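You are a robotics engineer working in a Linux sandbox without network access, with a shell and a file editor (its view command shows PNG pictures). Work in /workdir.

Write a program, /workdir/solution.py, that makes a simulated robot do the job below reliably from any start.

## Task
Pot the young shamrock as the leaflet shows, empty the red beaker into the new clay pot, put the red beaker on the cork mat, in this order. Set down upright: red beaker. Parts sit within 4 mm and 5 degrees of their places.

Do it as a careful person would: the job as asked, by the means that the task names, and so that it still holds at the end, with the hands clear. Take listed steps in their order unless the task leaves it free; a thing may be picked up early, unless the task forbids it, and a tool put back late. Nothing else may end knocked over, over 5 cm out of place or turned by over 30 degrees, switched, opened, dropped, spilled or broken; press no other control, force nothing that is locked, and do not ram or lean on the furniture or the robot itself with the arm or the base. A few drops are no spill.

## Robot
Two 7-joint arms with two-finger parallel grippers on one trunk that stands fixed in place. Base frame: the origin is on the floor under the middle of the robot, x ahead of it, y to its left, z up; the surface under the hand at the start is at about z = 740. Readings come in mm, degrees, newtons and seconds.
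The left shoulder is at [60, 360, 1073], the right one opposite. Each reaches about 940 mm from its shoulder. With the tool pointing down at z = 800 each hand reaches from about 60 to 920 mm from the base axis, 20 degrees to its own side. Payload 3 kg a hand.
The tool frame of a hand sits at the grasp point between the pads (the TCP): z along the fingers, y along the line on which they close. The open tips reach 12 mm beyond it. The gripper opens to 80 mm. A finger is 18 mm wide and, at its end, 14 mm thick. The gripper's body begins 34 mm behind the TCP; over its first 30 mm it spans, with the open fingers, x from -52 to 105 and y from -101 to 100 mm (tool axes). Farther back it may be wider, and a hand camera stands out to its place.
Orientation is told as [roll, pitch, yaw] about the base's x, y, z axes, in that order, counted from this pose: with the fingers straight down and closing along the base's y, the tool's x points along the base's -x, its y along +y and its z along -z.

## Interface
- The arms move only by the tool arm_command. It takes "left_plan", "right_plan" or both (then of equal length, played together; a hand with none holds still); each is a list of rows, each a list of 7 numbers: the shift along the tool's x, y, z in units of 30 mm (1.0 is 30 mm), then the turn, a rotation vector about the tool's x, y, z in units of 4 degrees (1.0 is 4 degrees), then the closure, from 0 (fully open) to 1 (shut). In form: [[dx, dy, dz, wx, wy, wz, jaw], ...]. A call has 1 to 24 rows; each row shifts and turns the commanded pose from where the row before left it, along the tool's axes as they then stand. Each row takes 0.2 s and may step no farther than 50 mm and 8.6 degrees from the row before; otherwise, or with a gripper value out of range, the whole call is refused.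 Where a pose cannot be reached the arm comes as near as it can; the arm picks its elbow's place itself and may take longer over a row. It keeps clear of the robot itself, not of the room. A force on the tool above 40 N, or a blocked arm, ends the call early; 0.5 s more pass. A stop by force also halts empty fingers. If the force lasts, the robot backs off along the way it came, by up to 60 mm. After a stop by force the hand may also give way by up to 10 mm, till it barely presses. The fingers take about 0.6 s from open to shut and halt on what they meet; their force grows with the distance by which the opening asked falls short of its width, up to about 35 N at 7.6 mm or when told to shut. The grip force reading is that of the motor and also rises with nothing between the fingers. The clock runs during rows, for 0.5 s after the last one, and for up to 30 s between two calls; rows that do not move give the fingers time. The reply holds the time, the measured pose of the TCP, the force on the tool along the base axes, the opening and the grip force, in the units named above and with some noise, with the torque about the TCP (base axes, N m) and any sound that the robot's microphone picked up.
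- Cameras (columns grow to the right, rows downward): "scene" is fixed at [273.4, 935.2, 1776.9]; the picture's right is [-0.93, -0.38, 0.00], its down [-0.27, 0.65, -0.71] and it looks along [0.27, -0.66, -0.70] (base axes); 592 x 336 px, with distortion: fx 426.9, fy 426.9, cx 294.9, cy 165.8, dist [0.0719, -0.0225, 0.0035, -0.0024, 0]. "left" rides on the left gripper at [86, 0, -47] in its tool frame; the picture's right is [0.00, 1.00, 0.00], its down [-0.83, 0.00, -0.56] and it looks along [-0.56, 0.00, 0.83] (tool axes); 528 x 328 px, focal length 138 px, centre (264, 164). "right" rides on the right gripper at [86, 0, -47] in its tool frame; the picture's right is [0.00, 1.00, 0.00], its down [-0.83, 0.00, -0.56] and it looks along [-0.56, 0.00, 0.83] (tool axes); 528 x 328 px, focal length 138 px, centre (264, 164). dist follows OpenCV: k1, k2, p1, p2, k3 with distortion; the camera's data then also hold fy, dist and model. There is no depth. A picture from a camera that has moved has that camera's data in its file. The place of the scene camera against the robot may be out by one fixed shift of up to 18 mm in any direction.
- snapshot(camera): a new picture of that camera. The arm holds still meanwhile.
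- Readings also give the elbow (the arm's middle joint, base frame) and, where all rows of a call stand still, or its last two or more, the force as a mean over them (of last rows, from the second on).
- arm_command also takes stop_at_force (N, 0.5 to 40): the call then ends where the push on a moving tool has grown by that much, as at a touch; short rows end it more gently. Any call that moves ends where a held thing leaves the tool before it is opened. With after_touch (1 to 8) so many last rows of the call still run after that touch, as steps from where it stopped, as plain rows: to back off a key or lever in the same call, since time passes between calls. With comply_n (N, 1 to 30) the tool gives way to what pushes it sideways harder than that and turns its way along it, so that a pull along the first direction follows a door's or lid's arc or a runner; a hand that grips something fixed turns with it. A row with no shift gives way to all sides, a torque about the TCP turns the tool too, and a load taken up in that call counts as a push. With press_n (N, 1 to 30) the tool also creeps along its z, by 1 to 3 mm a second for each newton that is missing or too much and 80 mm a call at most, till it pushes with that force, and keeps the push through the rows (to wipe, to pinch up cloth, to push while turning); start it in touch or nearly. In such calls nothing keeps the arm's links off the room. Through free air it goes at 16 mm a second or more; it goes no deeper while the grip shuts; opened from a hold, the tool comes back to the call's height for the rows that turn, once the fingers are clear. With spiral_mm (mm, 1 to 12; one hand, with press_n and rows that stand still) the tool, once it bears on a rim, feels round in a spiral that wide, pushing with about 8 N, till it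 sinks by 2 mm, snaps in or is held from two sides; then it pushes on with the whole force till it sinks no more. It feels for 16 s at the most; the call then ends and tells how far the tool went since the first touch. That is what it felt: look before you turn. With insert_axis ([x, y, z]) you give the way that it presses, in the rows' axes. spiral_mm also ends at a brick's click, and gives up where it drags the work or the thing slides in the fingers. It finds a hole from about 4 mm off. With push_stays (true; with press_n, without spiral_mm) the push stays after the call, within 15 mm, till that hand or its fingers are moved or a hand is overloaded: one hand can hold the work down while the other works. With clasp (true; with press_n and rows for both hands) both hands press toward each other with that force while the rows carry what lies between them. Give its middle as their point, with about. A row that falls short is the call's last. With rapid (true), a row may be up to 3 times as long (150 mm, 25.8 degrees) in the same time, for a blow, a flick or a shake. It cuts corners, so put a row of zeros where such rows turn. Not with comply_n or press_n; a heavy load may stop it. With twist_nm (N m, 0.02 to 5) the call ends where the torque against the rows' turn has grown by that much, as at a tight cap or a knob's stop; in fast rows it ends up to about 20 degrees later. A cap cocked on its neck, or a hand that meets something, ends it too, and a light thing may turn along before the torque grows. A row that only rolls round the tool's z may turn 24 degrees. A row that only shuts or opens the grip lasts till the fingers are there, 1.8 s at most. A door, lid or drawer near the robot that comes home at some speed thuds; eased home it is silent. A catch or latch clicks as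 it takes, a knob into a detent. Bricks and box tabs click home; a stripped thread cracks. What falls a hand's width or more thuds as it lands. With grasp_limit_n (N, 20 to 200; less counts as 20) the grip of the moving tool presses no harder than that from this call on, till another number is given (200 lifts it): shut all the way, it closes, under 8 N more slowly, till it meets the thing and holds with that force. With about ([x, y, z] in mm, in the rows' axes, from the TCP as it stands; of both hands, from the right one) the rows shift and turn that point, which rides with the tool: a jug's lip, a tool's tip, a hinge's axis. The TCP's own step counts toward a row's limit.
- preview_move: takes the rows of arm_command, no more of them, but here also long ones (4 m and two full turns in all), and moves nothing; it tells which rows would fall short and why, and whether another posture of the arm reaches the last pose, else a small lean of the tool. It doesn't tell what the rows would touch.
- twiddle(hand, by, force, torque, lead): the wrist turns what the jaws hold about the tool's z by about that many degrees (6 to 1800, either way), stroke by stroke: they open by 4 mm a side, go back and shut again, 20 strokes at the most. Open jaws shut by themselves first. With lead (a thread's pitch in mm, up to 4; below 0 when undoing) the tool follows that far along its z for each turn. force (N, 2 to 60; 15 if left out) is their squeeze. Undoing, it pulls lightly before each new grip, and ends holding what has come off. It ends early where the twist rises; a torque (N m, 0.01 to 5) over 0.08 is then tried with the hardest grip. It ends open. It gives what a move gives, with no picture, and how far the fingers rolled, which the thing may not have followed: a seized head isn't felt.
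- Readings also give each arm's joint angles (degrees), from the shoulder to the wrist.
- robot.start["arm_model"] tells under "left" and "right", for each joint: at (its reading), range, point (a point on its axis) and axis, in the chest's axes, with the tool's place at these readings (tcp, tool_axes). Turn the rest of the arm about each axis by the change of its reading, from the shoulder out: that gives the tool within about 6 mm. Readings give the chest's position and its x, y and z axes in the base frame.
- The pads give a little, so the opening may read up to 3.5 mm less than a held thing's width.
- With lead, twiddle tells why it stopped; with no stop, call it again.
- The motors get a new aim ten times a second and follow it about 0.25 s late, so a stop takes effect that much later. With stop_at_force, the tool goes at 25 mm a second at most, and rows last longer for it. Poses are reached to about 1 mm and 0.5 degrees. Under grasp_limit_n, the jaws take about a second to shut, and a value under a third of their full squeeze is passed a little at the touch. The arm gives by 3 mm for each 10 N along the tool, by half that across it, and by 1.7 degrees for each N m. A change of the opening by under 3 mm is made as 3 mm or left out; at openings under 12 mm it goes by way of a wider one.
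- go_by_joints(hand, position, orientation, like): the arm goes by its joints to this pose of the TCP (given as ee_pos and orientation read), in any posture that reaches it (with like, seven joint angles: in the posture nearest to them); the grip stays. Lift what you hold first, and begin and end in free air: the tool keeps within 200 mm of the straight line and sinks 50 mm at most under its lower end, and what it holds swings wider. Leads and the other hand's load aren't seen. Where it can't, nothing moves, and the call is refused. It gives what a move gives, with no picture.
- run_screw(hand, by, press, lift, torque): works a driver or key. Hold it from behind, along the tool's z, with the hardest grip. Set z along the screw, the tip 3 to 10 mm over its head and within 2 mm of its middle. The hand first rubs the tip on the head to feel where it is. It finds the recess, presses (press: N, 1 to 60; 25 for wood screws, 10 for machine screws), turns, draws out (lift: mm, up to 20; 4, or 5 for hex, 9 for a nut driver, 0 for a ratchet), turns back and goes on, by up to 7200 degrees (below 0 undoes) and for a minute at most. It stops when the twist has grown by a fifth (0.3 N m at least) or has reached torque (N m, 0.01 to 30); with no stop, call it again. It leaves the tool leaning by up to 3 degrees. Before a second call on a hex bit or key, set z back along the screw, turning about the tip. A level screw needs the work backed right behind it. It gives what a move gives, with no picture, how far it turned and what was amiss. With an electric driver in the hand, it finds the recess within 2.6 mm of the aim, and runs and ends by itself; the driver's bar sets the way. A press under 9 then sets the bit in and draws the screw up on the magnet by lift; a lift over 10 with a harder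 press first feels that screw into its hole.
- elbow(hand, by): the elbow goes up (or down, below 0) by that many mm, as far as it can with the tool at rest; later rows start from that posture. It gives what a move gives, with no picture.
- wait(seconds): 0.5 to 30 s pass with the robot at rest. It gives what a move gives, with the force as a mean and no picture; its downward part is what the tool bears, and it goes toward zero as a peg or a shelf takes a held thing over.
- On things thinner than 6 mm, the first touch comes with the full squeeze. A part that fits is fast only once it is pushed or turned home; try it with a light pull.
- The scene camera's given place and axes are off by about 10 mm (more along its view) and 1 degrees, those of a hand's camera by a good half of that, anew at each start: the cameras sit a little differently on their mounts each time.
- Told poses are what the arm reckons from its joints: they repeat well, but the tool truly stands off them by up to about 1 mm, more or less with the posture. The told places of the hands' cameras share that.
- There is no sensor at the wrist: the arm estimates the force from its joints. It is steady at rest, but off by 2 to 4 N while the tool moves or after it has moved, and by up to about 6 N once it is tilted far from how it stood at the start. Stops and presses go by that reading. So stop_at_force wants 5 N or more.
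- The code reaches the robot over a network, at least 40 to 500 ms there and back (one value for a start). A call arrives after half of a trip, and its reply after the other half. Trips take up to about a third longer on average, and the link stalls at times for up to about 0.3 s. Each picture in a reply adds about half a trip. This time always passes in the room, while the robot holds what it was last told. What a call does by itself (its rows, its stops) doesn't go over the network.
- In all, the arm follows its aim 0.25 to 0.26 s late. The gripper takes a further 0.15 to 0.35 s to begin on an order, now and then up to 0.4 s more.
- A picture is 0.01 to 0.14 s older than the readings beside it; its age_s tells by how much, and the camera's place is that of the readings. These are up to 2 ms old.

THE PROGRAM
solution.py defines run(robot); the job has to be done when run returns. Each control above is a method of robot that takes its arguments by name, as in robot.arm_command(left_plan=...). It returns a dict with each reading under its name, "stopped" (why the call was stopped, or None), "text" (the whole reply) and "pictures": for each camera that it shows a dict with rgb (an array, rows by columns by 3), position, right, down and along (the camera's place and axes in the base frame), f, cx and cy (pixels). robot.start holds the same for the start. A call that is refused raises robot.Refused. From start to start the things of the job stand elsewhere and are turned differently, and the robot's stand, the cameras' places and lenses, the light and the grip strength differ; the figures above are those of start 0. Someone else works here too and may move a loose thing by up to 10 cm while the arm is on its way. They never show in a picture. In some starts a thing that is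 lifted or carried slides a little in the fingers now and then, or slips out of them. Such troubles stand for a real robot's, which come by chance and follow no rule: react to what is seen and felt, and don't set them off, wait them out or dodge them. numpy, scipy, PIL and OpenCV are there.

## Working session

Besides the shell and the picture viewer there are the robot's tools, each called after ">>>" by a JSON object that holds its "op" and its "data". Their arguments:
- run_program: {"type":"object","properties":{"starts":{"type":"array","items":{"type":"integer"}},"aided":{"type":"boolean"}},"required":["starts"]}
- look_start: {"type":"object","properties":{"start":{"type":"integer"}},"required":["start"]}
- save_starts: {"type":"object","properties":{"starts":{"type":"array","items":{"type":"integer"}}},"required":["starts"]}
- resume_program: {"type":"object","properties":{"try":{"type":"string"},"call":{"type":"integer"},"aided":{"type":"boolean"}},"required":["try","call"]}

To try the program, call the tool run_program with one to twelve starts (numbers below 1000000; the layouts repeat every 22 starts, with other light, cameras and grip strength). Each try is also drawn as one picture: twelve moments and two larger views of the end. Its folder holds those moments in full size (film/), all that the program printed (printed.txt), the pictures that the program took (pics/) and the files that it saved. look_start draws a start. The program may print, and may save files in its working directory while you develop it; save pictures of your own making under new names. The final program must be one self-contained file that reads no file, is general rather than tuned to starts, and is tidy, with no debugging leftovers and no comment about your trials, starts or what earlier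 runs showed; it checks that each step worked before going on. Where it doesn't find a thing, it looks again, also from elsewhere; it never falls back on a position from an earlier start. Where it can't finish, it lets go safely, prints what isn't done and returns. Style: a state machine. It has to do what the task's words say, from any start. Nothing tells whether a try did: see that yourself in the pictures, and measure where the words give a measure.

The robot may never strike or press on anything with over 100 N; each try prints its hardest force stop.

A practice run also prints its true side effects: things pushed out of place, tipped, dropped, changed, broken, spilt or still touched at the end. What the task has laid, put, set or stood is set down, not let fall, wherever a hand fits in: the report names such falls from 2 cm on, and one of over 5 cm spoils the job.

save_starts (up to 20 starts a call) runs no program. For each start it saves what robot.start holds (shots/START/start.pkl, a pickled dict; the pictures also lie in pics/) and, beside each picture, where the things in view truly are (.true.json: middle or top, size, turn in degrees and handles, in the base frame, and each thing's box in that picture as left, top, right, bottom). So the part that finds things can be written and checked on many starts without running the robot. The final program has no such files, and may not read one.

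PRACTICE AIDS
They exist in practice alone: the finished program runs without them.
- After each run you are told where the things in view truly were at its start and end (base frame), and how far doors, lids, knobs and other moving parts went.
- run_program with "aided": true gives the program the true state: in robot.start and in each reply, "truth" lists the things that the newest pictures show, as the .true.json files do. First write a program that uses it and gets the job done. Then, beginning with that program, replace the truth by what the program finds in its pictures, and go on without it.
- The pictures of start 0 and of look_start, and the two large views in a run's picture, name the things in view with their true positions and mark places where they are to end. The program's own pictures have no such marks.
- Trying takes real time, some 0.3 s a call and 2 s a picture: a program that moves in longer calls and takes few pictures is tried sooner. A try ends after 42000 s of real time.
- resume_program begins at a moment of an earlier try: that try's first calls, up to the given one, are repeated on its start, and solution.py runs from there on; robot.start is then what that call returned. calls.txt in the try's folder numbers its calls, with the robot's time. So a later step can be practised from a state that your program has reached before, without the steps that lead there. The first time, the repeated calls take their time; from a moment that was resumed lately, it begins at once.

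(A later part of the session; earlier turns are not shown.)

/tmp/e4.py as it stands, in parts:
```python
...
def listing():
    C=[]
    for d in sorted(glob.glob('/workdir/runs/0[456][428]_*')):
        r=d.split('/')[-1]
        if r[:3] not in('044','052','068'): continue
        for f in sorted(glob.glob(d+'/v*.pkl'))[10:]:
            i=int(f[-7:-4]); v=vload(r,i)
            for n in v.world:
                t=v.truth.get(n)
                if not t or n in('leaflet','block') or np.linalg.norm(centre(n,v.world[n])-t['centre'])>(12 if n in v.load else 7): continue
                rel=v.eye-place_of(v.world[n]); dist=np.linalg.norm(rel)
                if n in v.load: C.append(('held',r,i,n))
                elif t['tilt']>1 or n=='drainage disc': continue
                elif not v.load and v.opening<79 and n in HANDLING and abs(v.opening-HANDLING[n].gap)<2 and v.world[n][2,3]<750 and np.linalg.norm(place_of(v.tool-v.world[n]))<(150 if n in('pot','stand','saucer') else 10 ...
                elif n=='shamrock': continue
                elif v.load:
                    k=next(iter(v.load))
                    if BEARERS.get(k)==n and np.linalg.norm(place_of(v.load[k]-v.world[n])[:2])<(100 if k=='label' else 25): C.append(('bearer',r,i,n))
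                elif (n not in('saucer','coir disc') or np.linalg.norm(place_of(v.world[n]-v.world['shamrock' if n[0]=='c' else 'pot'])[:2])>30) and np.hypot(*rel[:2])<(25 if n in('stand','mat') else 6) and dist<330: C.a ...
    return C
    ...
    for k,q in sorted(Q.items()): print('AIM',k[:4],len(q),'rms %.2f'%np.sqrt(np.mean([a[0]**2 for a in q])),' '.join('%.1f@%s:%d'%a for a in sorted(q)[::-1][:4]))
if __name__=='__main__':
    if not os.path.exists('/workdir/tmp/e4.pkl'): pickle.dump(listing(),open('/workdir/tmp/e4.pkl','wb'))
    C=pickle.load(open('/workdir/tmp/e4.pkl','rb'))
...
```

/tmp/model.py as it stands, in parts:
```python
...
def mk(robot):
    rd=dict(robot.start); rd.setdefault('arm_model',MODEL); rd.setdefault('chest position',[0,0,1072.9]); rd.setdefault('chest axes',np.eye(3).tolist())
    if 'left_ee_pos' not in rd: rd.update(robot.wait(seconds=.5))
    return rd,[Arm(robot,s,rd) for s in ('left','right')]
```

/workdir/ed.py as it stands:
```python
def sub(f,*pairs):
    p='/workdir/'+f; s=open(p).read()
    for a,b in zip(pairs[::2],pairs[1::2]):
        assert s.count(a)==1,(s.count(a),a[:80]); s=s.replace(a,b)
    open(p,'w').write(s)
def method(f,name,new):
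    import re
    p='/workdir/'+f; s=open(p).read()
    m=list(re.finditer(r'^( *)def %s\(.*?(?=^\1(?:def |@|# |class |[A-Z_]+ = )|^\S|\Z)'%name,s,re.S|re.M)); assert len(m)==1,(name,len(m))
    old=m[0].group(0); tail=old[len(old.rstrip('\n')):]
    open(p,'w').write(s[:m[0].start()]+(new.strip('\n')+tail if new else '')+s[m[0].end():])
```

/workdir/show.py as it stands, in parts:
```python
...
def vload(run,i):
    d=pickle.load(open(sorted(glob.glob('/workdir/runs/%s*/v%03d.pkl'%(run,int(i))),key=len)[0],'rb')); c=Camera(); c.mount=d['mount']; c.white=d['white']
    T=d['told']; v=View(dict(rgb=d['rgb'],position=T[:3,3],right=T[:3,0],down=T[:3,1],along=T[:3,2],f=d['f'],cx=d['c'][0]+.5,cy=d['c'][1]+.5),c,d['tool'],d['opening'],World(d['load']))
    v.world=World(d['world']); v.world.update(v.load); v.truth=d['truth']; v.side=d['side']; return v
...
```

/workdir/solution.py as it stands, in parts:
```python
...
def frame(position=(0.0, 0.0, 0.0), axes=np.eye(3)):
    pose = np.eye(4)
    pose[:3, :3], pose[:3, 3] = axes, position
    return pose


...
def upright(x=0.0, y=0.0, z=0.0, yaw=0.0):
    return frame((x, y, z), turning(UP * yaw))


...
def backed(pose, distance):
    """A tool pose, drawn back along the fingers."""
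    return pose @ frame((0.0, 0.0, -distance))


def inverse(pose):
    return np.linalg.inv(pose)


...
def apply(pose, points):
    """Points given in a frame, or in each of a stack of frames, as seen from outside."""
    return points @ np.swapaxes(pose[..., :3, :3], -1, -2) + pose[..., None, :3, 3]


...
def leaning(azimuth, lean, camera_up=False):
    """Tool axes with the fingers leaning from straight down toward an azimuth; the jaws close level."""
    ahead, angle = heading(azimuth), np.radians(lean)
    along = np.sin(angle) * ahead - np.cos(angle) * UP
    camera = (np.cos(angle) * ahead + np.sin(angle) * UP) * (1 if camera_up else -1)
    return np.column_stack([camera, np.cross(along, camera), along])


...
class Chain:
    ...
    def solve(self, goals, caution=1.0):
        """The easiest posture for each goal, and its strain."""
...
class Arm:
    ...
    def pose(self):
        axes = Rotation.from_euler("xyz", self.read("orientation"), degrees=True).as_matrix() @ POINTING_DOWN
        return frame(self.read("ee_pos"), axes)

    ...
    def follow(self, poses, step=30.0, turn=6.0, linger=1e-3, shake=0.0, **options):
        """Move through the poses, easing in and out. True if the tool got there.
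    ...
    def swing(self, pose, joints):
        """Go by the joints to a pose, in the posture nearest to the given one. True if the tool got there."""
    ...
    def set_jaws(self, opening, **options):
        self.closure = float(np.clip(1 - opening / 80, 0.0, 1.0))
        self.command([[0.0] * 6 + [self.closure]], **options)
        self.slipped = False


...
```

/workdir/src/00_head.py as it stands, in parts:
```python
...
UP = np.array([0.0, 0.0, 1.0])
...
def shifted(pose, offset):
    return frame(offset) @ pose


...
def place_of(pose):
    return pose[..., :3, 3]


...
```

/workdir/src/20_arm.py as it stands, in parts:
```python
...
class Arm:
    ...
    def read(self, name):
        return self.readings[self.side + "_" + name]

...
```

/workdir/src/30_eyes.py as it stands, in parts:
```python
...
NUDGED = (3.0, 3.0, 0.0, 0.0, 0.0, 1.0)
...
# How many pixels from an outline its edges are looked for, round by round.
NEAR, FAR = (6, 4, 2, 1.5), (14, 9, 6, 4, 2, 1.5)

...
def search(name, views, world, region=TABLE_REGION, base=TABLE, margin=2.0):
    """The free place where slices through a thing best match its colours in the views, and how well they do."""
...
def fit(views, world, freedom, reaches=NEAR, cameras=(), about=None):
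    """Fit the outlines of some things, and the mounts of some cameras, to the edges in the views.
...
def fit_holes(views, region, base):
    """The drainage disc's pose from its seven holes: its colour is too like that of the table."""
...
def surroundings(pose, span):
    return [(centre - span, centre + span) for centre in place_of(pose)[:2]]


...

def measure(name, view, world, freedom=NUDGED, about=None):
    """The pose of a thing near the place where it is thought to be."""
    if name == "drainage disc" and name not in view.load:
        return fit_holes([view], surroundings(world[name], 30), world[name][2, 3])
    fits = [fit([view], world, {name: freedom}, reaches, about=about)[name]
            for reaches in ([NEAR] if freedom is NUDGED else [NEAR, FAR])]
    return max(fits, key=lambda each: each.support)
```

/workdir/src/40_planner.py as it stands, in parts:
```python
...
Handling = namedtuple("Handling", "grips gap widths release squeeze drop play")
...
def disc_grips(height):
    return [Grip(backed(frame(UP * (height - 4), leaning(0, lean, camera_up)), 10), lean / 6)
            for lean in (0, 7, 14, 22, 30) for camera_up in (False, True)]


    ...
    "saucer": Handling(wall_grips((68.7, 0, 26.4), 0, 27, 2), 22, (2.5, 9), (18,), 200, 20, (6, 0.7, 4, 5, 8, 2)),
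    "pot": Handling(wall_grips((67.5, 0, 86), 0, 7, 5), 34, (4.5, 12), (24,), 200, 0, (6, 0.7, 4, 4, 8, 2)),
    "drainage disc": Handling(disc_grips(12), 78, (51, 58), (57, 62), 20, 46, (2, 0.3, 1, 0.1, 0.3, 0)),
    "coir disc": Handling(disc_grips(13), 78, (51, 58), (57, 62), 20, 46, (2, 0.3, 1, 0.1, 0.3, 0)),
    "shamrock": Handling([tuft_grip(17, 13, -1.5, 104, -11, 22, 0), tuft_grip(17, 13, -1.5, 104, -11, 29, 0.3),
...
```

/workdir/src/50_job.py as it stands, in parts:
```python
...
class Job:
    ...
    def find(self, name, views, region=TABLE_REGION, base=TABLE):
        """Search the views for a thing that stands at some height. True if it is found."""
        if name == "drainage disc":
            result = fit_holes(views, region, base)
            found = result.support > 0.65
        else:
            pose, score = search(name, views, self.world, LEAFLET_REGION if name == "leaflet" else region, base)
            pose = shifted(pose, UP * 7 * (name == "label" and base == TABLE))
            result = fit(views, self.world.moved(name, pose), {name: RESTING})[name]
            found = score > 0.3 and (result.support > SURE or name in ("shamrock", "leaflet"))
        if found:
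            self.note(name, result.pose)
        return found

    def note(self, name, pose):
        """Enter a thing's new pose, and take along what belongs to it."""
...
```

```bash
cd /workdir && cat > /tmp/d5.py <<'E'
exec(open('/tmp/e4.py').read().split("if __name__=='__main__':\n    if not")[0])
import re
for f in sorted(glob.glob('/workdir/runs/0[456][428]_*/log.txt')):
    r=f.split('/')[-2]
    if r[:3] not in('044','052','068'): continue
    L=open(f).read(); s=r[4:].replace('start','')+' survey'+re.search(r'drai(e\([^,]*,[^,]*)',L)[1][1:]+')'
    for m in re.finditer(r'confirm v(\d+) drainage disc (\w+) s([\d.]+)/\d+ e(\([^,]*,[^,]*)',L):
        v=vload(r,m[1]); d=v.eye-place_of(v.world['drainage disc'])-UP*11; s+=' | el%.0f s%s %s)'%(np.degrees(np.arctan2(d[2],np.hypot(*d[:2]))),m[3],m[4])
    print(s[:200])
E
python3 /tmp/d5.py
```

```text
0 survey(0.7,1.6) | el28 s0.92 (0.7,2.4) | el20 s0.83 (1.6,0.9) | el11 s0.63 (2.6,1.0)
1 survey(-1.1,-0.8) | el27 s0.89 (1.2,0.3) | el19 s0.80 (3.2,-1.3) | el27 s0.91 (1.1,0.8) | el19 s0.84 (3.2,-1.2) | el26 s0.89 (1.2,0.7) | el19 s0.83 (1.6,-1.0) | el9 s0.45 (6.2,-0.2)
2 survey(0.1,1.0) | el49 s0.86 (-0.5,0.7) | el43 s0.83 (-2.8,0.9) | el42 s0.87 (-1.4,-1.5) | el35 s0.84 (1.7,-0.1) | el26 s0.79 (2.9,-0.6)
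5 survey(0.9,-0.4) | el57 s0.86 (0.2,-0.5) | el50 s0.87 (0.1,0.8) | el40 s0.86 (0.0,1.0)
6 survey(-0.9,-1.1) | el50 s0.93 (0.1,-0.1) | el43 s0.90 (0.1,-0.7) | el33 s0.77 (0.3,-0.7)
7 survey(-1.0,0.7) | el44 s0.88 (-1.0,0.3) | el37 s0.87 (0.6,0.3) | el27 s0.81 (0.7,0.4)
10 survey(-0.1,2.0) | el51 s0.86 (0.4,-0.8) | el44 s0.87 (0.6,-0.9) | el35 s0.84 (0.9,-1.7) | el45 s0.84 (-1.2,-0.9) | el40 s0.84 (-1.4,-0.6) | el31 s0.84 (-2.2,-0.1)
11 survey(-1.0,1.1) | el50 s0.92 (-0.1,-0.8) | el44 s0.91 (-0.1,-1.1) | el33 s0.91 (-0.0,-1.3) | el32 s0.89 (-0.8,1.0) | el23 s0.79 (-1.3,1.0) | el11 s0.66 (-1.9,1.4)
12 survey(-0.1,1.0) | el47 s0.89 (1.3,-0.8) | el40 s0.88 (1.5,-1.0) | el32 s0.87 (2.4,-2.0)
13 survey(1.0,-1.3) | el50 s0.91 (1.1,-1.8) | el42 s0.91 (1.0,-1.8) | el32 s0.89 (1.7,-3.0) | el50 s0.91 (-0.1,0.3) | el43 s0.92 (-0.1,0.1) | el34 s0.90 (0.1,0.6)
8 survey(-1.0,0.4) | el53 s0.91 (-1.9,-1.9) | el45 s0.90 (-2.0,-1.6) | el36 s0.89 (-2.9,-1.4)
9 survey(1.0,0.1)
14 survey(0.2,-1.0) | el36 s0.91 (-2.1,-1.9) | el28 s0.91 (-2.0,-0.9) | el19 s0.85 (-2.6,-0.8)
15 survey(0.9,0.2) | el47 s0.91 (1.8,0.1) | el40 s0.86 (1.9,0.0) | el31 s0.82 (3.4,-0.1) | el43 s0.87 (2.0,-0.3) | el35 s0.83 (1.9,-0.2) | el26 s0.81 (2.0,1.0)
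16 survey(-0.1,1.0) | el51 s0.92 (0.2,1.1) | el43 s0.91 (0.3,0.7) | el33 s0.91 (0.5,0.7) | el51 s0.86 (-0.1,0.4) | el44 s0.86 (0.1,1.1) | el34 s0.86 (0.1,1.6)
17 survey(-0.1,1.0) | el42 s0.92 (-0.1,0.1) | el34 s0.91 (-0.1,-0.0) | el24 s0.84 (-0.9,-0.4)
18 survey(-0.1,0.1) | el48 s0.90 (-0.9,-1.7) | el40 s0.89 (-0.4,-2.4) | el30 s0.89 (-0.1,-3.5) | el48 s0.89 (1.2,2.5) | el41 s0.91 (0.3,1.5) | el32 s0.90 (1.3,3.5)
19 survey(0.1,-0.0) | el50 s0.91 (1.0,0.5) | el42 s0.91 (0.8,0.6) | el32 s0.92 (0.7,0.4)
20 survey(-0.7,-0.0) | el39 s0.90 (-2.1,-1.3) | el30 s0.88 (-2.2,-1.4) | el19 s0.88 (-3.2,-1.5)
21 survey(-0.0,0.1) | el34 s0.90 (-1.9,-1.1) | el27 s0.88 (-1.9,-1.3) | el17 s0.79 (-2.8,-1.5)
```

```bash
cd /workdir && python3 - <<'E'
from ed import *
method('src/30_eyes.py','measure','''
def measure(name, view, world, freedom=NUDGED, about=None):
    """The pose of a thing near the place where it is thought to be."""
    if name == "drainage disc" and name not in view.load:
        return fit_holes([view], surroundings(world[name], 30), world[name][2, 3])
    # The camera's own height is a little uncertain, so a thing may seem to float; its size tells how far it is.
    floating = np.maximum(freedom, (0, 0, 3, 0, 0, 0))
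    best = max((fit([view], world, {name: floating}, reaches, about=about)[name]
                for reaches in ([NEAR] if freedom is NUDGED else [NEAR, FAR])), key=lambda each: each.support)
    return best._replace(pose=shifted(best.pose, UP * (world[name] - best.pose)[2, 3] * (not freedom[2])))
''')
sub('src/40_planner.py','''"drainage disc": Handling(disc_grips(12), 78, (51, 58), (57, 62), 20, 46, (2, 0.3, 1, 0.1, 0.3, 0))''','''"drainage disc": Handling(disc_grips(12), 78, (51, 58), (57, 62), 20, 46, (3, 1, 3, 0.1, 0.3, 0))''',
'''"coir disc": Handling(disc_grips(13), 78, (51, 58), (57, 62), 20, 46, (2, 0.3, 1, 0.1, 0.3, 0))''','''"coir disc": Handling(disc_grips(13), 78, (51, 58), (57, 62), 20, 46, (3, 1, 3, 0.1, 0.3, 0))''')
sub('src/50_job.py','''            self.note(name, result.pose)
            return True
        return near and faint''','''            # Seen at a slant, holes tell too little of their distance to go by.
            self.note(name, self.world[name] if name == "drainage disc" else result.pose)
            return True
        return near and faint''')
E
python3 /tmp/e4.py - held,bearer | cut -c1-150 | grep "held\|AIM"; grep -n "pot" runs/068_start18/log.txt | cut -c1-150 | sed -n 2,16p;  python3 /tmp/v2.py 068_18:22:pot 068_18:23:pot
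```

```text
held   beak  n181 sure126 sup 0.65 rms fit 1.23 prior 1.25 used 1.26 >2.5: 8  052_10:90=3.1/0.98 052_10:94=3.0/0.99 068_17:69=2.9/0.53
held   coir  n 64 sure 64 sup 0.96 rms fit 1.08 prior 1.30 used 1.08 >2.5: 1  068_18:46=2.6/0.98 052_13:39=2.3/1.00 068_15:51=2.2/0.95
held   drai  n 54 sure 45 sup 0.82 rms fit 1.24 prior 2.11 used 1.49 >2.5: 3  044_2:37=3.7/0.18 044_0:29=3.1/0.04 044_0:30=2.8/0.55
held   labe  n 34 sure 34 sup 0.91 rms fit 1.25 prior 1.36 used 1.25 >2.5: 0  068_14:57=2.4/0.83 068_14:56=2.3/0.85 068_18:67=2.0/0.90
held   pot   n 50 sure 43 sup 0.83 rms fit 1.10 prior 2.97 used 2.68 >2.5: 7  068_18:28=7.0/0.42 068_18:27=7.0/0.33 068_18:23=6.9/0.41
held   sauc  n 45 sure 45 sup 0.91 rms fit 1.09 prior 1.60 used 1.09 >2.5: 1  068_15:19=2.6/0.93 068_21:15=2.0/0.97 052_12:23=1.9/0.97
held   sham  n 66 sure 63 sup 0.81 rms fit 1.20 prior 2.96 used 1.21 >2.5: 0  052_10:59=2.4/0.86 052_10:58=2.4/0.88 052_8:77=2.1/0.64
held   stan  n  6 sure  6 sup 0.94 rms fit 0.93 prior 2.53 used 0.93 >2.5: 0  044_6:16=1.5/0.95 044_6:15=1.0/0.96 052_12:15=0.9/0.94
AIM coir 19 rms 1.04 2.3@068_18:47 1.8@044_0:37 1.7@052_12:47 1.3@068_19:34
AIM drai 22 rms 1.22 3.3@044_0:30 2.8@044_0:31 1.7@044_1:34 1.5@068_14:28
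AIM labe 17 rms 1.28 2.5@068_14:57 1.7@068_20:105 1.6@044_0:55 1.5@044_7:52
AIM pot 29 rms 2.77 6.2@068_18:23 6.2@068_18:28 6.0@068_18:27 5.6@068_18:25
AIM sauc 24 rms 0.89 1.5@052_12:23 1.4@052_12:22 1.3@044_5:16 1.3@068_15:19
AIM sham 47 rms 1.09 2.1@052_13:53 2.0@068_20:88 2.0@068_20:52 1.8@068_20:53
18: 98.6 #49 choose == pot: pot right grip1 cost7  (0s cpu)
19:102.0 #51 confirm v19 pot True s0.72/243 e(1.5,1.5,-0.3) 
20:104.2 #53 confirm v20 pot True s0.63/242 e(1.2,1.5,-0.3) 
21:106.5 #55 confirm v21 pot True s0.72/246 e(0.7,1.3,-0.3) 
46:163.0 #90 REL pot g1 o8.1 t0 1.3 1.9 0.8 > 1.3 1.9 0.8
49:165.4 #92 examine v29 pot True s0.71/238 e(1.7,1.3,-0.8) 
50:165.4 #92 judge pot TRUEMISS (2.0,0.9) z752 tilt0 todo 6  
69:247.0 #130 confirm v40 pot True s0.87/175 e(1.6,-0.3,-0.8) 
71:249.5 #132 confirm v41 pot True s0.77/175 e(1.7,-0.1,-0.8) 
84:295.1 #155 confirm v47 pot True s0.71/228 e(1.2,0.7,-0.8) 
114:380.2 #199 confirm v62 pot True s0.82/188 e(2.2,0.6,-0.8) 
156:573.2 #291 END todo [] [] sauc (1.3,1.6) z746 tilt0 pot (2.0,0.9) z752 tilt0 drai (-0.8,2.4) z759 tilt0 coir (0.7,3.8) z771 tilt0 sham (-0.7,3.8) 
068_18:22:pot sup 0.51 [0.9 0.5 2.4] tilt 7.0 9 [742.0, 852.0] right [ 0.5 -2.2 -2. ]
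068_18:23:pot sup 0.41 [ 4.1 -1.9  2.5] tilt 4.4 8 [779.0, 887.0] right [ 0.5 -2.2 -2. ]
```

View /workdir/tmp/a.png

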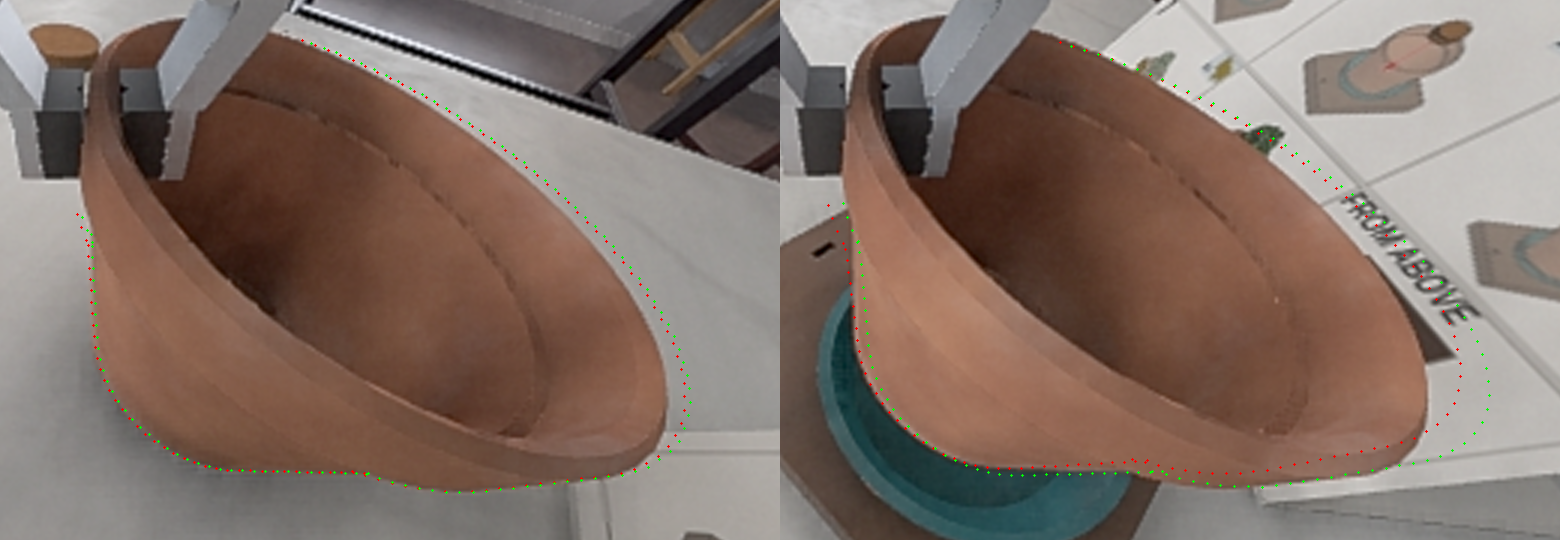

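```bash
cd /workdir && python3 - <<'E'
from ed import *
method('src/30_eyes.py','measure','''
def measure(name, view, world, freedom=NUDGED, about=None):
    """The pose of a thing near the place where it is thought to be."""
    if name == "drainage disc" and name not in view.load:
        return fit_holes([view], surroundings(world[name], 30), world[name][2, 3])
    # The camera's own height is a little uncertain, so a thing may seem to float; its size tells how far it is.
    floating, best = np.maximum(freedom, (0, 0, 3, 0, 0, 0)), None
    for reaches in [NEAR] if freedom is NUDGED else [NEAR, FAR, WIDE]:
        if not best or best.support < 0.8:
            result = fit([view], world, {name: floating}, reaches, about=about)[name]
            best = result if not best or result.support > best.support + 0.03 else best
    return best._replace(pose=shifted(best.pose, UP * (world[name] - best.pose)[2, 3] * (not freedom[2])))
''')
sub('src/30_eyes.py','''NEAR, FAR = (6, 4, 2, 1.5), (14, 9, 6, 4, 2, 1.5)''','''NEAR = (6, 4, 2, 1.5)
FAR = (14, 9, *NEAR)
WIDE = (32, 22, *FAR)''')
sub('src/40_planner.py','(24,), 200, 0, (6, 0.7, 4, 4, 8, 2))','(24,), 200, 0, (6, 1, 4, 8, 8, 2))')
E
time python3 /tmp/e4.py - held,bearer,top | cut -c1-150 | grep "held\|AIM\|top"
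```

```text
held   beak  n181 sure127 sup 0.65 rms fit 1.23 prior 1.25 used 1.26 >2.5: 8  052_10:90=3.1/0.98 052_10:94=3.0/0.99 068_17:69=2.9/0.53
held   coir  n 64 sure 64 sup 0.95 rms fit 1.08 prior 1.30 used 1.08 >2.5: 1  068_18:46=2.6/0.98 052_13:39=2.3/1.00 044_0:37=2.2/0.98
held   drai  n 54 sure 45 sup 0.81 rms fit 1.24 prior 2.11 used 1.49 >2.5: 3  044_2:37=3.7/0.18 044_0:29=3.1/0.04 044_0:30=2.8/0.55
held   labe  n 34 sure 34 sup 0.91 rms fit 1.25 prior 1.36 used 1.25 >2.5: 0  068_14:57=2.4/0.83 068_14:56=2.3/0.85 068_18:67=2.0/0.90
held   pot   n 50 sure 50 sup 0.92 rms fit 1.03 prior 2.97 used 1.03 >2.5: 0  044_2:29=2.1/0.87 044_2:28=2.0/0.85 044_0:24=2.0/0.87
held   sauc  n 45 sure 45 sup 0.91 rms fit 1.09 prior 1.60 used 1.09 >2.5: 1  068_15:19=2.6/0.93 068_21:15=2.0/0.97 052_12:23=1.9/0.97
held   sham  n 66 sure 64 sup 0.81 rms fit 1.22 prior 2.96 used 1.22 >2.5: 0  052_10:58=2.4/0.88 052_10:59=2.4/0.83 052_13:53=2.1/0.59
held   stan  n  6 sure  6 sup 0.94 rms fit 0.93 prior 2.53 used 0.93 >2.5: 0  044_6:16=1.5/0.95 044_6:15=1.0/0.96 052_12:15=0.9/0.94
top    beak  n 16 sure 16 sup 0.91 rms fit 0.77 prior 1.11 used 0.77 >2.5: 0  068_20:119=1.9/0.64 052_11:148=1.0/0.96 068_20:100=0.9/0.97
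top    coir  n 13 sure 13 sup 0.97 rms fit 0.99 prior 1.97 used 0.99 >2.5: 0  068_15:52=2.3/0.98 052_10:45=1.7/0.76 068_18:48=1.0/0.99
top    mat   n  3 sure  3 sup 0.94 rms fit 0.56 prior 0.51 used 0.56 >2.5: 0  068_17:72=0.9/0.98 044_1:79=0.4/0.94 068_20:119=0.2/0.90
top    pot   n 73 sure 73 sup 0.93 rms fit 1.15 prior 1.53 used 1.15 >2.5: 1  044_5:29=2.5/0.91 052_11:26=2.2/0.90 044_0:32=2.0/1.00
top    sauc  n 14 sure 14 sup 1.00 rms fit 1.26 prior 1.86 used 1.26 >2.5: 0  044_2:17=2.0/1.00 052_10:17=1.8/1.00 044_5:17=1.8/1.00
top    stan  n124 sure124 sup 0.98 rms fit 1.03 prior 1.57 used 1.03 >2.5: 0  052_8:30=2.0/1.00 044_2:17=2.0/1.00 068_15:60=2.0/0.99
AIM coir 19 rms 1.05 2.3@068_18:47 1.9@044_0:37 1.7@052_12:47 1.3@068_19:34
AIM drai 22 rms 1.22 3.3@044_0:30 2.8@044_0:31 1.7@044_1:34 1.5@068_14:28
AIM labe 17 rms 1.28 2.5@068_14:57 1.7@068_20:105 1.6@044_0:55 1.5@044_7:52
AIM pot 29 rms 0.80 1.9@052_10:25 1.6@044_0:24 1.2@068_15:25 1.2@068_21:23
AIM sauc 24 rms 0.89 1.5@052_12:23 1.4@052_12:22 1.3@044_5:16 1.3@068_15:19
AIM sham 47 rms 1.11 2.5@052_13:53 2.0@068_20:88 2.0@068_20:52 1.8@068_20:53
real	0m21.896s
user	0m42.271s
sys	0m0.814s
```

```bash
cd /workdir && python3 - <<'E'
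import re,glob,numpy as np
for k in ('drai','coir'):
    rows=[]
    for f in sorted(glob.glob('/workdir/runs/0[456][428]_*/log.txt')):
        if f.split('/')[-2][:3] not in ('044','052','068'): continue
        L=open(f).read().split('\n')
        for i,l in enumerate(L):
            m=re.search(r'REL %s g(\d+) o(\S+) t(\d+) (\S+) (\S+) (\S+) > (\S+) (\S+) (\S+)'%k,l)
            if m:
                a=np.array(m.groups()[3:],float); d=a[3:]-a[:3]
                if d[2]<-5: rows.append((f.split('/')[-2][4:].replace('start',''),m[1],m[2],d))
    print(k,' '.join('%s:g%s(%.1f,%.1f,%.0f)'%(r[0],r[1],*r[3]) for r in rows)); D=np.array([r[3] for r in rows]); print(len(D),'mean',D.mean(0).round(2),'rms',np.sqrt((D**2).mean(0)).round(2))
E
cat /tmp/x_d.py 2>/dev/null | head -60; ls /tmp/x_*
```

```text
drai 10:g2(0.0,0.0,-32) 11:g4(0.1,1.4,-34) 12:g1(-0.2,0.9,-29) 13:g1(0.0,0.0,-28) 8:g3(0.3,-1.4,-31) 14:g4(0.6,0.8,-35) 15:g2(-1.2,-2.9,-29) 16:g1(0.0,0.0,-29) 17:g2(-0.3,1.4,-32) 18:g1(-1.8,-1.3,-30) 19:g1(0.1,-4.5,-27) 20:g2(0.0,0.0,-32) 21:g4(0.8,-0.4,-34)
13 mean [ -0.12  -0.46 -30.92] rms [ 0.67  1.71 31.02]
coir 10:g9(0.4,0.9,-37) 11:g9(-0.6,1.3,-35) 12:g0(-0.5,2.2,-17) 13:g0(0.1,-1.0,-17) 8:g9(1.4,-2.6,-36) 14:g5(-0.1,-1.0,-23) 15:g3(-0.1,-1.0,-17) 16:g1(-1.0,-2.1,-17) 17:g2(0.0,0.0,-21) 18:g6(0.0,0.0,-30) 19:g8(0.0,0.0,-33) 20:g1(0.0,0.0,-16) 21:g7(1.3,-1.9,-28)
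13 mean [  0.07  -0.4  -25.15] rms [ 0.65  1.39 26.38]
def run(robot):
    rd,arms=mk(robot); arm=min(arms,key=lambda a:a.opening); rng=np.random.default_rng(SEED); f=open('log.txt','w')
    def T(k=NAME): 
        t=[t for t in rd['truth'] if t['name']==k][0]; T.tilt=t['tilt']; return np.array(t['centre'],float)
    arm.closure=1; robot.snapshot(camera=arm.side); rd.update(robot.wait(seconds=.5)); home=T(); up=arm.pose[2,0]>0.02
    az=bearing(arm.pose[:3,0])+(0 if up else 180); depth=4; off=np.zeros(3); lean=0; top=752+(NAME[0]=='c')
    for k in range(N):
        c=T(); s0=rng.choice(FIRST)
        P=arm.pose; arm.follow([shifted(P,(home-c)*(1,1,0)+UP*(top-6+H+depth-c[2])+rng.uniform(-.5,.5,3))],step=12); a=T(); o=arm.opening; fell=-1
        for i,s in enumerate((s0,s0+3.3,s0+7)):
            arm.set_jaws(s); o2=arm.opening
            if T()[2]<751: fell=i; break
        arm.set_jaws(78); b=T()
        print('%.1f %.1f %d %.1f %.1f %d %.1f %.1f %.1f'%(depth,s0,lean,o,o2,fell,off[0],(b-a)@np.cross(arm.pose[:3,1],UP),(b-a)@arm.pose[:3,1]),file=f,flush=True)
        depth=rng.uniform(2.5,8); off=rng.normal(0,1,3)*(1.3,1,0); lean=rng.choice(LEANS)
        tool=backed(frame((b[0],b[1],top-depth),leaning(az+rng.uniform(-15,15),lean,up)),10)@frame(off)
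        arm.follow([shifted(tool,UP*15),tool],step=12); arm.set_jaws(0,grasp_limit_n=20)
NAME='drainage disc'; SEED=3; N=600; H=25; LEANS=(0,0,7,14); FIRST=(53,54,55,56,57,58)
/tmp/x_b.py
/tmp/x_d.py
/tmp/x_drop.py
/tmp/x_l.py
/tmp/x_p.py
/tmp/x_plant.py
/tmp/x_plant0.py
/tmp/x_pour.py
/tmp/x_rel.py
/tmp/x_rel2.py
/tmp/x_rel3.py
/tmp/x_watch.py
```

```bash
cd /workdir && cat /tmp/model.py; cat mkresume.py; grep -n "REL drai\|REL coir" runs/068_start{15,19,16,21,18}/log.txt | cut -c1-120; sed -n 1,3p runs/068_start19/calls.txt | cut -c1-200; ls runs/068_start19 | grep -v "^v"
```

```text
MODEL={'arm_model': {'left': {'at': [1.88, -4.94, -0.34, 118.98, -0.01, 65.99, 1.5], 'range': [[-164.0, 164.0], [-99.0, 99.0], [-164.0, 164.0], [6.0, 174.0], [-164.0, 164.0], [-33.0, 179.0], [-209.0, 119.0]], 'point': [[60.0, 360.0, 0.0], [60.0, 360.0, 0.0], [32.8, 360.9, 314.8], [115.0, 358.7, 321.9], [499.1, 348.3, 240.8], [499.1, 348.3, 240.8], [587.1, 345.9, 133.8]], 'axis': [[0.0, 0.0, -1.0], [0.0327, 0.9995, 0.0], [0.086, -0.0028, -0.9963], [0.0269, 0.9996, -0.0005], [-0.9129, 0.0248, 0.4074], [0.027, 0.9996, -0.0003], [0.0005, 0.0003, 1.0]], 'slides': [False, False, False, False, False, False, False], 'tcp': [587.0, 345.9, 33.8], 'tool_axes': [[-1.0, 0.0008, 0.0005], [0.0008, 1.0, -0.0003], [-0.0005, -0.0003, -1.0]]}, 'right': {'at': [8.05, 3.7, 4.84, 109.48, -0.34, 66.85, 13.01], 'range': [[-164.0, 164.0], [-99.0, 99.0], [-164.0, 164.0], [6.0, 174.0], [-164.0, 164.0], [-33.0, 179.0], [-209.0, 119.0]], 'point': [[60.0, -360.0, 0.0], [60.0, -360.0, 0.0], [80.2, -357.1, 315.3], [160.5, -338.8, 310.0], [536.2, -252.4, 234.8], [536.2, -252.4, 234.8], [621.9, -232.6, 127.8]], 'axis': [[0.0, 0.0, 1.0], [-0.14, 0.9902, 0.0], [0.0639, 0.009, 0.9979], [-0.2229, 0.9748, 0.0055], [0.8957, 0.207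, -0.3934], [-0.2252, 0.9743, -0.0001], [-0.0003, -0.0001, -1.0]], 'slides': [False, False, False, False, False, False, False], 'tcp': [621.8, -232.7, 27.8], 'tool_axes': [[-1.0, 0.0, 0.0003], [0.0, 1.0, -0.0001], [-0.0003, -0.0001, -1.0]]}}, 'chest position': [-0.1, 0.1, 1073.0], 'chest axes': [[1.0, -0.0002, 0.0], [0.0002, 1.0, 0.0], [0.0, 0.0, 1.0]]}

def mk(robot):
    rd=dict(robot.start); rd.setdefault('arm_model',MODEL); rd.setdefault('chest position',[0,0,1072.9]); rd.setdefault('chest axes',np.eye(3).tolist())
    if 'left_ee_pos' not in rd: rd.update(robot.wait(seconds=.5))
    return rd,[Arm(robot,s,rd) for s in ('left','right')]
# mkresume.py run view first_todo -> prints tail that restores the job's state
import sys,pickle,glob,lib0
run,i,first=sys.argv[1],int(sys.argv[2]),sys.argv[3]; cams={}
for k in range(1,i+1):
    d=pickle.load(open('/workdir/runs/%s/v%03d.pkl'%(run,k),'rb')); cams[d['side']]=(d['mount'],d['white'])
    if k==11: g=d['world']
for k in range(i+1,200):
    if all(c[1] is not None for c in cams.values()): break
    e=pickle.load(open('/workdir/runs/%s/v%03d.pkl'%(run,k),'rb'))
    if cams[e['side']][1] is None: cams[e['side']]=(e['mount'],e['white'])
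st=dict(cams={k:(m.tolist(),w.tolist()) for k,(m,w) in cams.items()},world={k:p.tolist() for k,p in d['world'].items()},g={k:p.tolist() for k,p in g.items()},side=d['side'],truth=d['truth'])
print('STATE=%r\nFIRST=%r\nMODEL=%r'%(st,first,lib0.MODEL))
print('''
_J=Job.__init__
def _init(self,robot):
    robot.start.setdefault('arm_model',MODEL); robot.start.setdefault('chest position',[0,0,1072.9]); robot.start.setdefault('chest axes',np.eye(3).tolist())
    _J(self,robot); robot.T.update(STATE['truth'])
    if 'left_ee_pos' not in self.readings: self.readings.update(robot.wait(seconds=.5))
    for a in self.arms:
        self.cameras[a].mount,self.cameras[a].white=map(np.array,STATE['cams'][a.side])
        if a.side==STATE['side']: self.arm=a
    self.world=World({k:np.array(p) for k,p in STATE['world'].items()}); self.todo=self.todo[self.todo.index(FIRST):]
    self.ground=cv2.convexHull(np.vstack([apply(np.array(p),SHAPES[n].skin)[:,:2] for n,p in STATE['g'].items()]).astype(np.float32))
    self.survey=lambda:self.choose
Job.__init__=_init
''')
runs/068_start15/log.txt:45:192.6 #91 REL drai g0 o54.0 t0 1.5 -1.7 0.5 > 1.5 -1.7 0.5
runs/068_start15/log.txt:60:238.3 #114 REL drai g2 o53.2 t0 0.7 1.2 -0.5 > -0.5 -1.7 -29.5
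runs/068_start15/log.txt:73:296.1 #138 REL coir g0 o53.6 t0 -0.7 -1.2 1.0 > -0.7 -1.2 1.0
runs/068_start15/log.txt:87:350.2 #164 REL coir g3 o53.6 t0 -2.3 -1.1 -1.0 > -2.4 -2.1 -18.0
runs/068_start19/log.txt:38:168.6 #87 REL drai g1 o53.6 t0 -0.4 0.6 -0.5 > -0.3 -3.9 -27.5
runs/068_start19/log.txt:51:217.2 #112 REL coir g8 o53.7 t0 -0.6 -0.8 -1.0 > -0.6 -0.8 -34.0
runs/068_start16/log.txt:50:192.4 #103 REL drai g0 o53.7 t0 -1.0 -0.3 0.5 > -1.0 -0.3 0.5
runs/068_start16/log.txt:62:233.3 #124 REL drai g1 o53.7 t0 0.5 -0.8 -0.5 > 0.5 -0.8 -29.5
runs/068_start16/log.txt:76:291.2 #151 REL coir g3 o53.7 t0 -1.9 -0.5 1.0 > -1.9 -0.5 1.0
runs/068_start16/log.txt:88:330.2 #172 REL coir g1 o53.4 t0 1.0 -0.8 1.0 > 0.0 -2.9 -16.0
runs/068_start21/log.txt:39:160.3 #90 REL drai g4 o53.9 t0 2.1 -0.1 0.5 > 2.9 -0.5 -33.5
runs/068_start21/log.txt:52:207.8 #115 REL coir g7 o53.3 t7 -1.7 -1.1 0.0 > -0.4 -3.0 -28.0
runs/068_start18/log.txt:58:208.2 #111 REL drai g0 o53.8 t0 0.3 1.0 0.5 > 0.3 1.0 0.5
runs/068_start18/log.txt:72:260.2 #137 REL drai g1 o54.3 t0 1.3 0.2 0.5 > -0.5 -1.1 -29.5
runs/068_start18/log.txt:85:305.6 #160 REL coir g6 o54.1 t0 2.8 -0.5 -0.0 > 2.8 -0.5 -30.0
1 1.0 s arm_command
2 3.7 s go_by_joints
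3 5.8 s arm_command
calls.txt
film
film.png
log.txt
pics
printed.txt
solution.py
```

```bash
cd /workdir && cat > /tmp/x_r.py <<'E'
def run(robot):
    rd,arms=mk(robot); arm=min(arms,key=lambda a:a.opening); arm.closure=1
    robot.snapshot(camera=arm.side); rd.update(robot.wait(seconds=.5))
    def T(k):
        t=[t for t in rd['truth'] if t['name']==k]
        return (np.round(apply(inverse(P0),np.array([t[0]['centre']],float))[0],1).tolist(),t[0]['tilt']) if t else None
    P0=arm.pose
    def show(w): print(w,'o%.1f'%arm.opening,'F',arm.read('contact_force'),'tcp',np.round(place_of(inverse(P0)@arm.pose),1),T(NAME),T('new clay pot'))
    show('start')
    for s in STAGES: arm.set_jaws(s); show(s)
NAME='drainage disc'; STAGES=(54,57,62)
E
cat src/*.py /tmp/model.py /tmp/x_r.py > solution.py; sed -n 80,88p runs/068_start19/calls.txt
```

```text
80 152.3 s snapshot
81 158.0 s arm_command
82 158.2 s snapshot
83 159.6 s arm_command
84 163.7 s arm_command
85 165.1 s arm_command
86 166.4 s arm_command
87 168.6 s arm_command
88 170.7 s arm_command
```

>>> {"op": "resume_program", "data": {"try": "runs/068_start19", "call": 84, "aided": true}}

```text
start 19: the program ran to its end; ended at 170 s after 5 calls; force stops 0; side effects: none; picture: runs/076_start19/film.png
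truly, at the start (base frame, mm): wooden pot stand middle [766.0, 30.0, 750.0], turned -2.0 degrees; yellow name label middle [616.0, -68.0, 769.0], turned -73.0 degrees; glazed saucer middle [581.0, 285.0, 753.0], turned -114.0 degrees; new clay pot middle [802.0, 271.0, 783.0], turned -66.0 degrees; drainage disc middle [566.0, 469.0, 746.0], turned 144.0 degrees; coir disc middle [919.0, 421.0, 747.0], turned 4.0 degrees; young shamrock middle [877.0, -241.0, 763.0], turned 70.0 degrees; red beaker middle [754.0, -204.0, 810.0], turned -40.0 degrees; cork mat top [777.0, -384.0, 745.0], turned -10.0 degrees
truly, at the end (base frame, mm): wooden pot stand middle [766.0, 30.0, 750.0], turned -2.0 degrees; yellow name label middle [616.0, -68.0, 769.0], turned -73.0 degrees; glazed saucer middle [768.0, 45.0, 759.0], turned -147.0 degrees; new clay pot middle [767.0, 46.0, 795.0], turned -82.0 degrees; drainage disc middle [768.0, 44.0, 765.0], turned 83.0 degrees; coir disc middle [919.0, 421.0, 747.0], turned 4.0 degrees; young shamrock middle [877.0, -241.0, 763.0], turned 70.0 degrees; red beaker middle [754.0, -204.0, 810.0], turned -40.0 degrees; cork mat top [777.0, -384.0, 745.0], turned -10.0 degrees; little label block middle [616.0, -68.0, 750.0], turned -73.0 degrees; leaflet middle [1040.0, 79.0, 873.0], turned -83.0 degrees; fifth young leaf tuft middle [903.0, -234.0, 834.0], turned to 0.0 degrees (shut -45.0, open 60.0); third young leaf tuft middle [861.0, -262.0, 838.0], turned to 0.0 degrees (shut -45.0, open 60.0); fourth young leaf tuft middle [891.0, -263.0, 836.0], turned to 0.0 degrees (shut -45.0, open 60.0); cork mat middle [777.0, -384.0, 743.0], turned -10.0 degrees
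truly, parts that move: second young leaf tuft turns from -45 (shut) to 60 (open) degrees: 0 at the start, 0 to 0 on the way, 0 at the end; first young leaf tuft turns from -45 (shut) to 60 (open) degrees: 0 at the start, 0 to 0 on the way, 0 at the end; third young leaf tuft turns from -45 (shut) to 60 (open) degrees: 0 at the start, 0 to 0 on the way, 0 at the end; fifth young leaf tuft turns from -45 (shut) to 60 (open) degrees: 0 at the start, 0 to 0 on the way, 0 at the end; fourth young leaf tuft turns from -45 (shut) to 60 (open) degrees: 0 at the start, 0 to 0 on the way, 0 at the end
start o53.6 F [0.5, -0.3, 0.8] tcp [-0.  0.  0.] ([0.8, 0.3, 11.9], 0) ([-0.1, -0.2, 9.9], 0)
54 o53.6 F [0.5, -0.3, 1.3] tcp [-0.   0.1  0. ] ([-0.0, -2.5, 39.9], 0) ([-0.1, -0.2, 9.9], 0)
57 o56.6 F [0.5, -0.3, 1.3] tcp [-0.1  0.  -0. ] ([-0.0, -2.5, 39.9], 0) ([-0.1, -0.2, 9.9], 0)
62 o61.6 F [0.6, -0.3, 1.3] tcp [-0.1  0.  -0. ] ([-0.0, -2.5, 39.9], 0) ([-0.1, -0.2, 9.9], 0)
```

```bash
cd /workdir && cat > /tmp/x_s.py <<'E'
import time as _t, os as _os
def run(robot):
    rd,arms=mk(robot); arm=arms[0]; rng=np.random.default_rng(SEED); f=open('log.txt','w'); t0=_os.times().elapsed
    def T(k=NAME):
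        t=[t for t in rd['truth'] if t['name']==k][0]; T.tilt=t['tilt']; return np.array(t['centre'],float)
    A=T(); B=T('glazed saucer'); spots=[(A*(1,1,0)+UP*740),(B*(1,1,0)+UP*745)]; where=0; half=6
    tool=frame(spots[0]+UP*200,leaning(0,0)); arm.swing(tool,arm.chain.solve(tool[None])[0][0]); arm.set_jaws(70); robot.snapshot(camera='left'); rd.update(robot.wait(seconds=.5))
    for k in range(N):
        b=T(); depth=4; lean=rng.choice(LEANS); off=rng.normal(0,1,3)*(1,1,0)
        tool=backed(frame((b[0],b[1],spots[where][2]+2*half-depth),leaning(rng.uniform(-30,30),lean)),10)@frame(off)
        arm.follow([shifted(tool,UP*15),tool],step=14); arm.set_jaws(0,grasp_limit_n=20)
        move=rng.random()<PMOVE; P=arm.pose; c=T(); where=(where+move)%2
        end=shifted(P,spots[where]+UP*(half+H)-c+rng.uniform(-.5,.5,3))
        if move: end=end@upright(yaw=rng.uniform(-30,30))
        arm.follow([shifted(P,UP*70),shifted(end,UP*50),end] if move else [end],step=25 if move else 12)
        var=rng.integers(len(VARS)); a=T(); o=arm.opening; tl=T.tilt
        VARS[var](arm); b=T(); arm.closure=1-70/80
        print(where,int(move),var,lean,o,tl,'%.1f %.1f %.1f'%((b-a)@np.cross(arm.pose[:3,1],UP),(b-a)@arm.pose[:3,1],(b-a)[2]),file=f,flush=True)
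        if _os.times().elapsed-t0>LIMIT: break
NAME='drainage disc'; SEED=3; N=1000; H=28; LEANS=(0,0,7); LIMIT=420; PMOVE=.5
def staged(*s): return lambda arm:[arm.set_jaws(x) for x in s]
VARS=[staged(57,62)]
E
cat src/*.py /tmp/model.py /tmp/x_s.py > solution.py; cat > /tmp/s6.py <<'E'
import sys,glob,numpy as np,itertools
A=np.vstack([np.loadtxt(f) for p in sys.argv[2:] for f in glob.glob('/workdir/runs/%s*/log.txt'%p)]); cols=[int(c) for c in sys.argv[1].split(',')]
for k in sorted({tuple(r) for r in A[:,cols].tolist()}):
    B=A[(A[:,cols]==k).all(1)]; r=np.hypot(B[:,6],B[:,7]); print(k,'n',len(B),'mean %.2f %.2f rms %.2f %.2f'%(*B[:,6:8].mean(0),*np.sqrt((B[:,6:8]**2).mean(0))),'>2: %.0f%% >3: %.0f%% max %.1f'%(100*(r>2.1).mean(),100*(r>3).mean(),r.max()))
E
```

```text
(no output)
```

>>> {"op": "run_program", "data": {"starts": [19], "aided": true}}

```text
start 19: the program ran to its end; ended at 647 s after 354 calls; force stops 0; side effects: none; picture: runs/077_start19/film.png
truly, at the start (base frame, mm): wooden pot stand middle [766.0, 30.0, 750.0], turned -2.0 degrees; yellow name label middle [616.0, -68.0, 769.0], turned -73.0 degrees; glazed saucer middle [581.0, 285.0, 753.0], turned -114.0 degrees; new clay pot middle [802.0, 271.0, 783.0], turned -66.0 degrees; drainage disc middle [566.0, 469.0, 746.0], turned 144.0 degrees; coir disc middle [919.0, 421.0, 747.0], turned 4.0 degrees; young shamrock middle [877.0, -241.0, 763.0], turned 70.0 degrees; red beaker middle [754.0, -204.0, 810.0], turned -40.0 degrees; cork mat top [777.0, -384.0, 745.0], turned -10.0 degrees
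truly, at the end (base frame, mm): wooden pot stand middle [766.0, 30.0, 750.0], turned -2.0 degrees; yellow name label middle [616.0, -68.0, 769.0], turned -73.0 degrees; glazed saucer middle [581.0, 285.0, 754.0], turned -114.0 degrees; new clay pot middle [802.0, 271.0, 783.0], turned -66.0 degrees; drainage disc middle [565.0, 470.0, 746.0], turned 169.0 degrees; coir disc middle [919.0, 421.0, 747.0], turned 4.0 degrees; young shamrock middle [877.0, -241.0, 763.0], turned 70.0 degrees; red beaker middle [754.0, -204.0, 810.0], turned -40.0 degrees; cork mat top [777.0, -384.0, 745.0], turned -10.0 degrees
```

```bash
cd /workdir; python3 /tmp/s6.py 0,1 077; python3 /tmp/s6.py 3 077
```

```text
(0.0, 0.0) n 16 mean 0.32 -0.43 rms 0.66 1.90 >2: 6% >3: 6% max 7.6
(0.0, 1.0) n 17 mean 0.07 -0.45 rms 1.08 2.15 >2: 18% >3: 18% max 7.1
(1.0, 0.0) n 20 mean -0.01 0.14 rms 0.41 0.51 >2: 0% >3: 0% max 1.5
(1.0, 1.0) n 17 mean 0.36 0.06 rms 1.43 2.57 >2: 47% >3: 41% max 5.8
(0.0,) n 47 mean 0.05 -0.11 rms 0.84 1.35 >2: 9% >3: 6% max 7.6
(7.0,) n 23 mean 0.42 -0.24 rms 1.17 2.70 >2: 35% >3: 35% max 7.1
```

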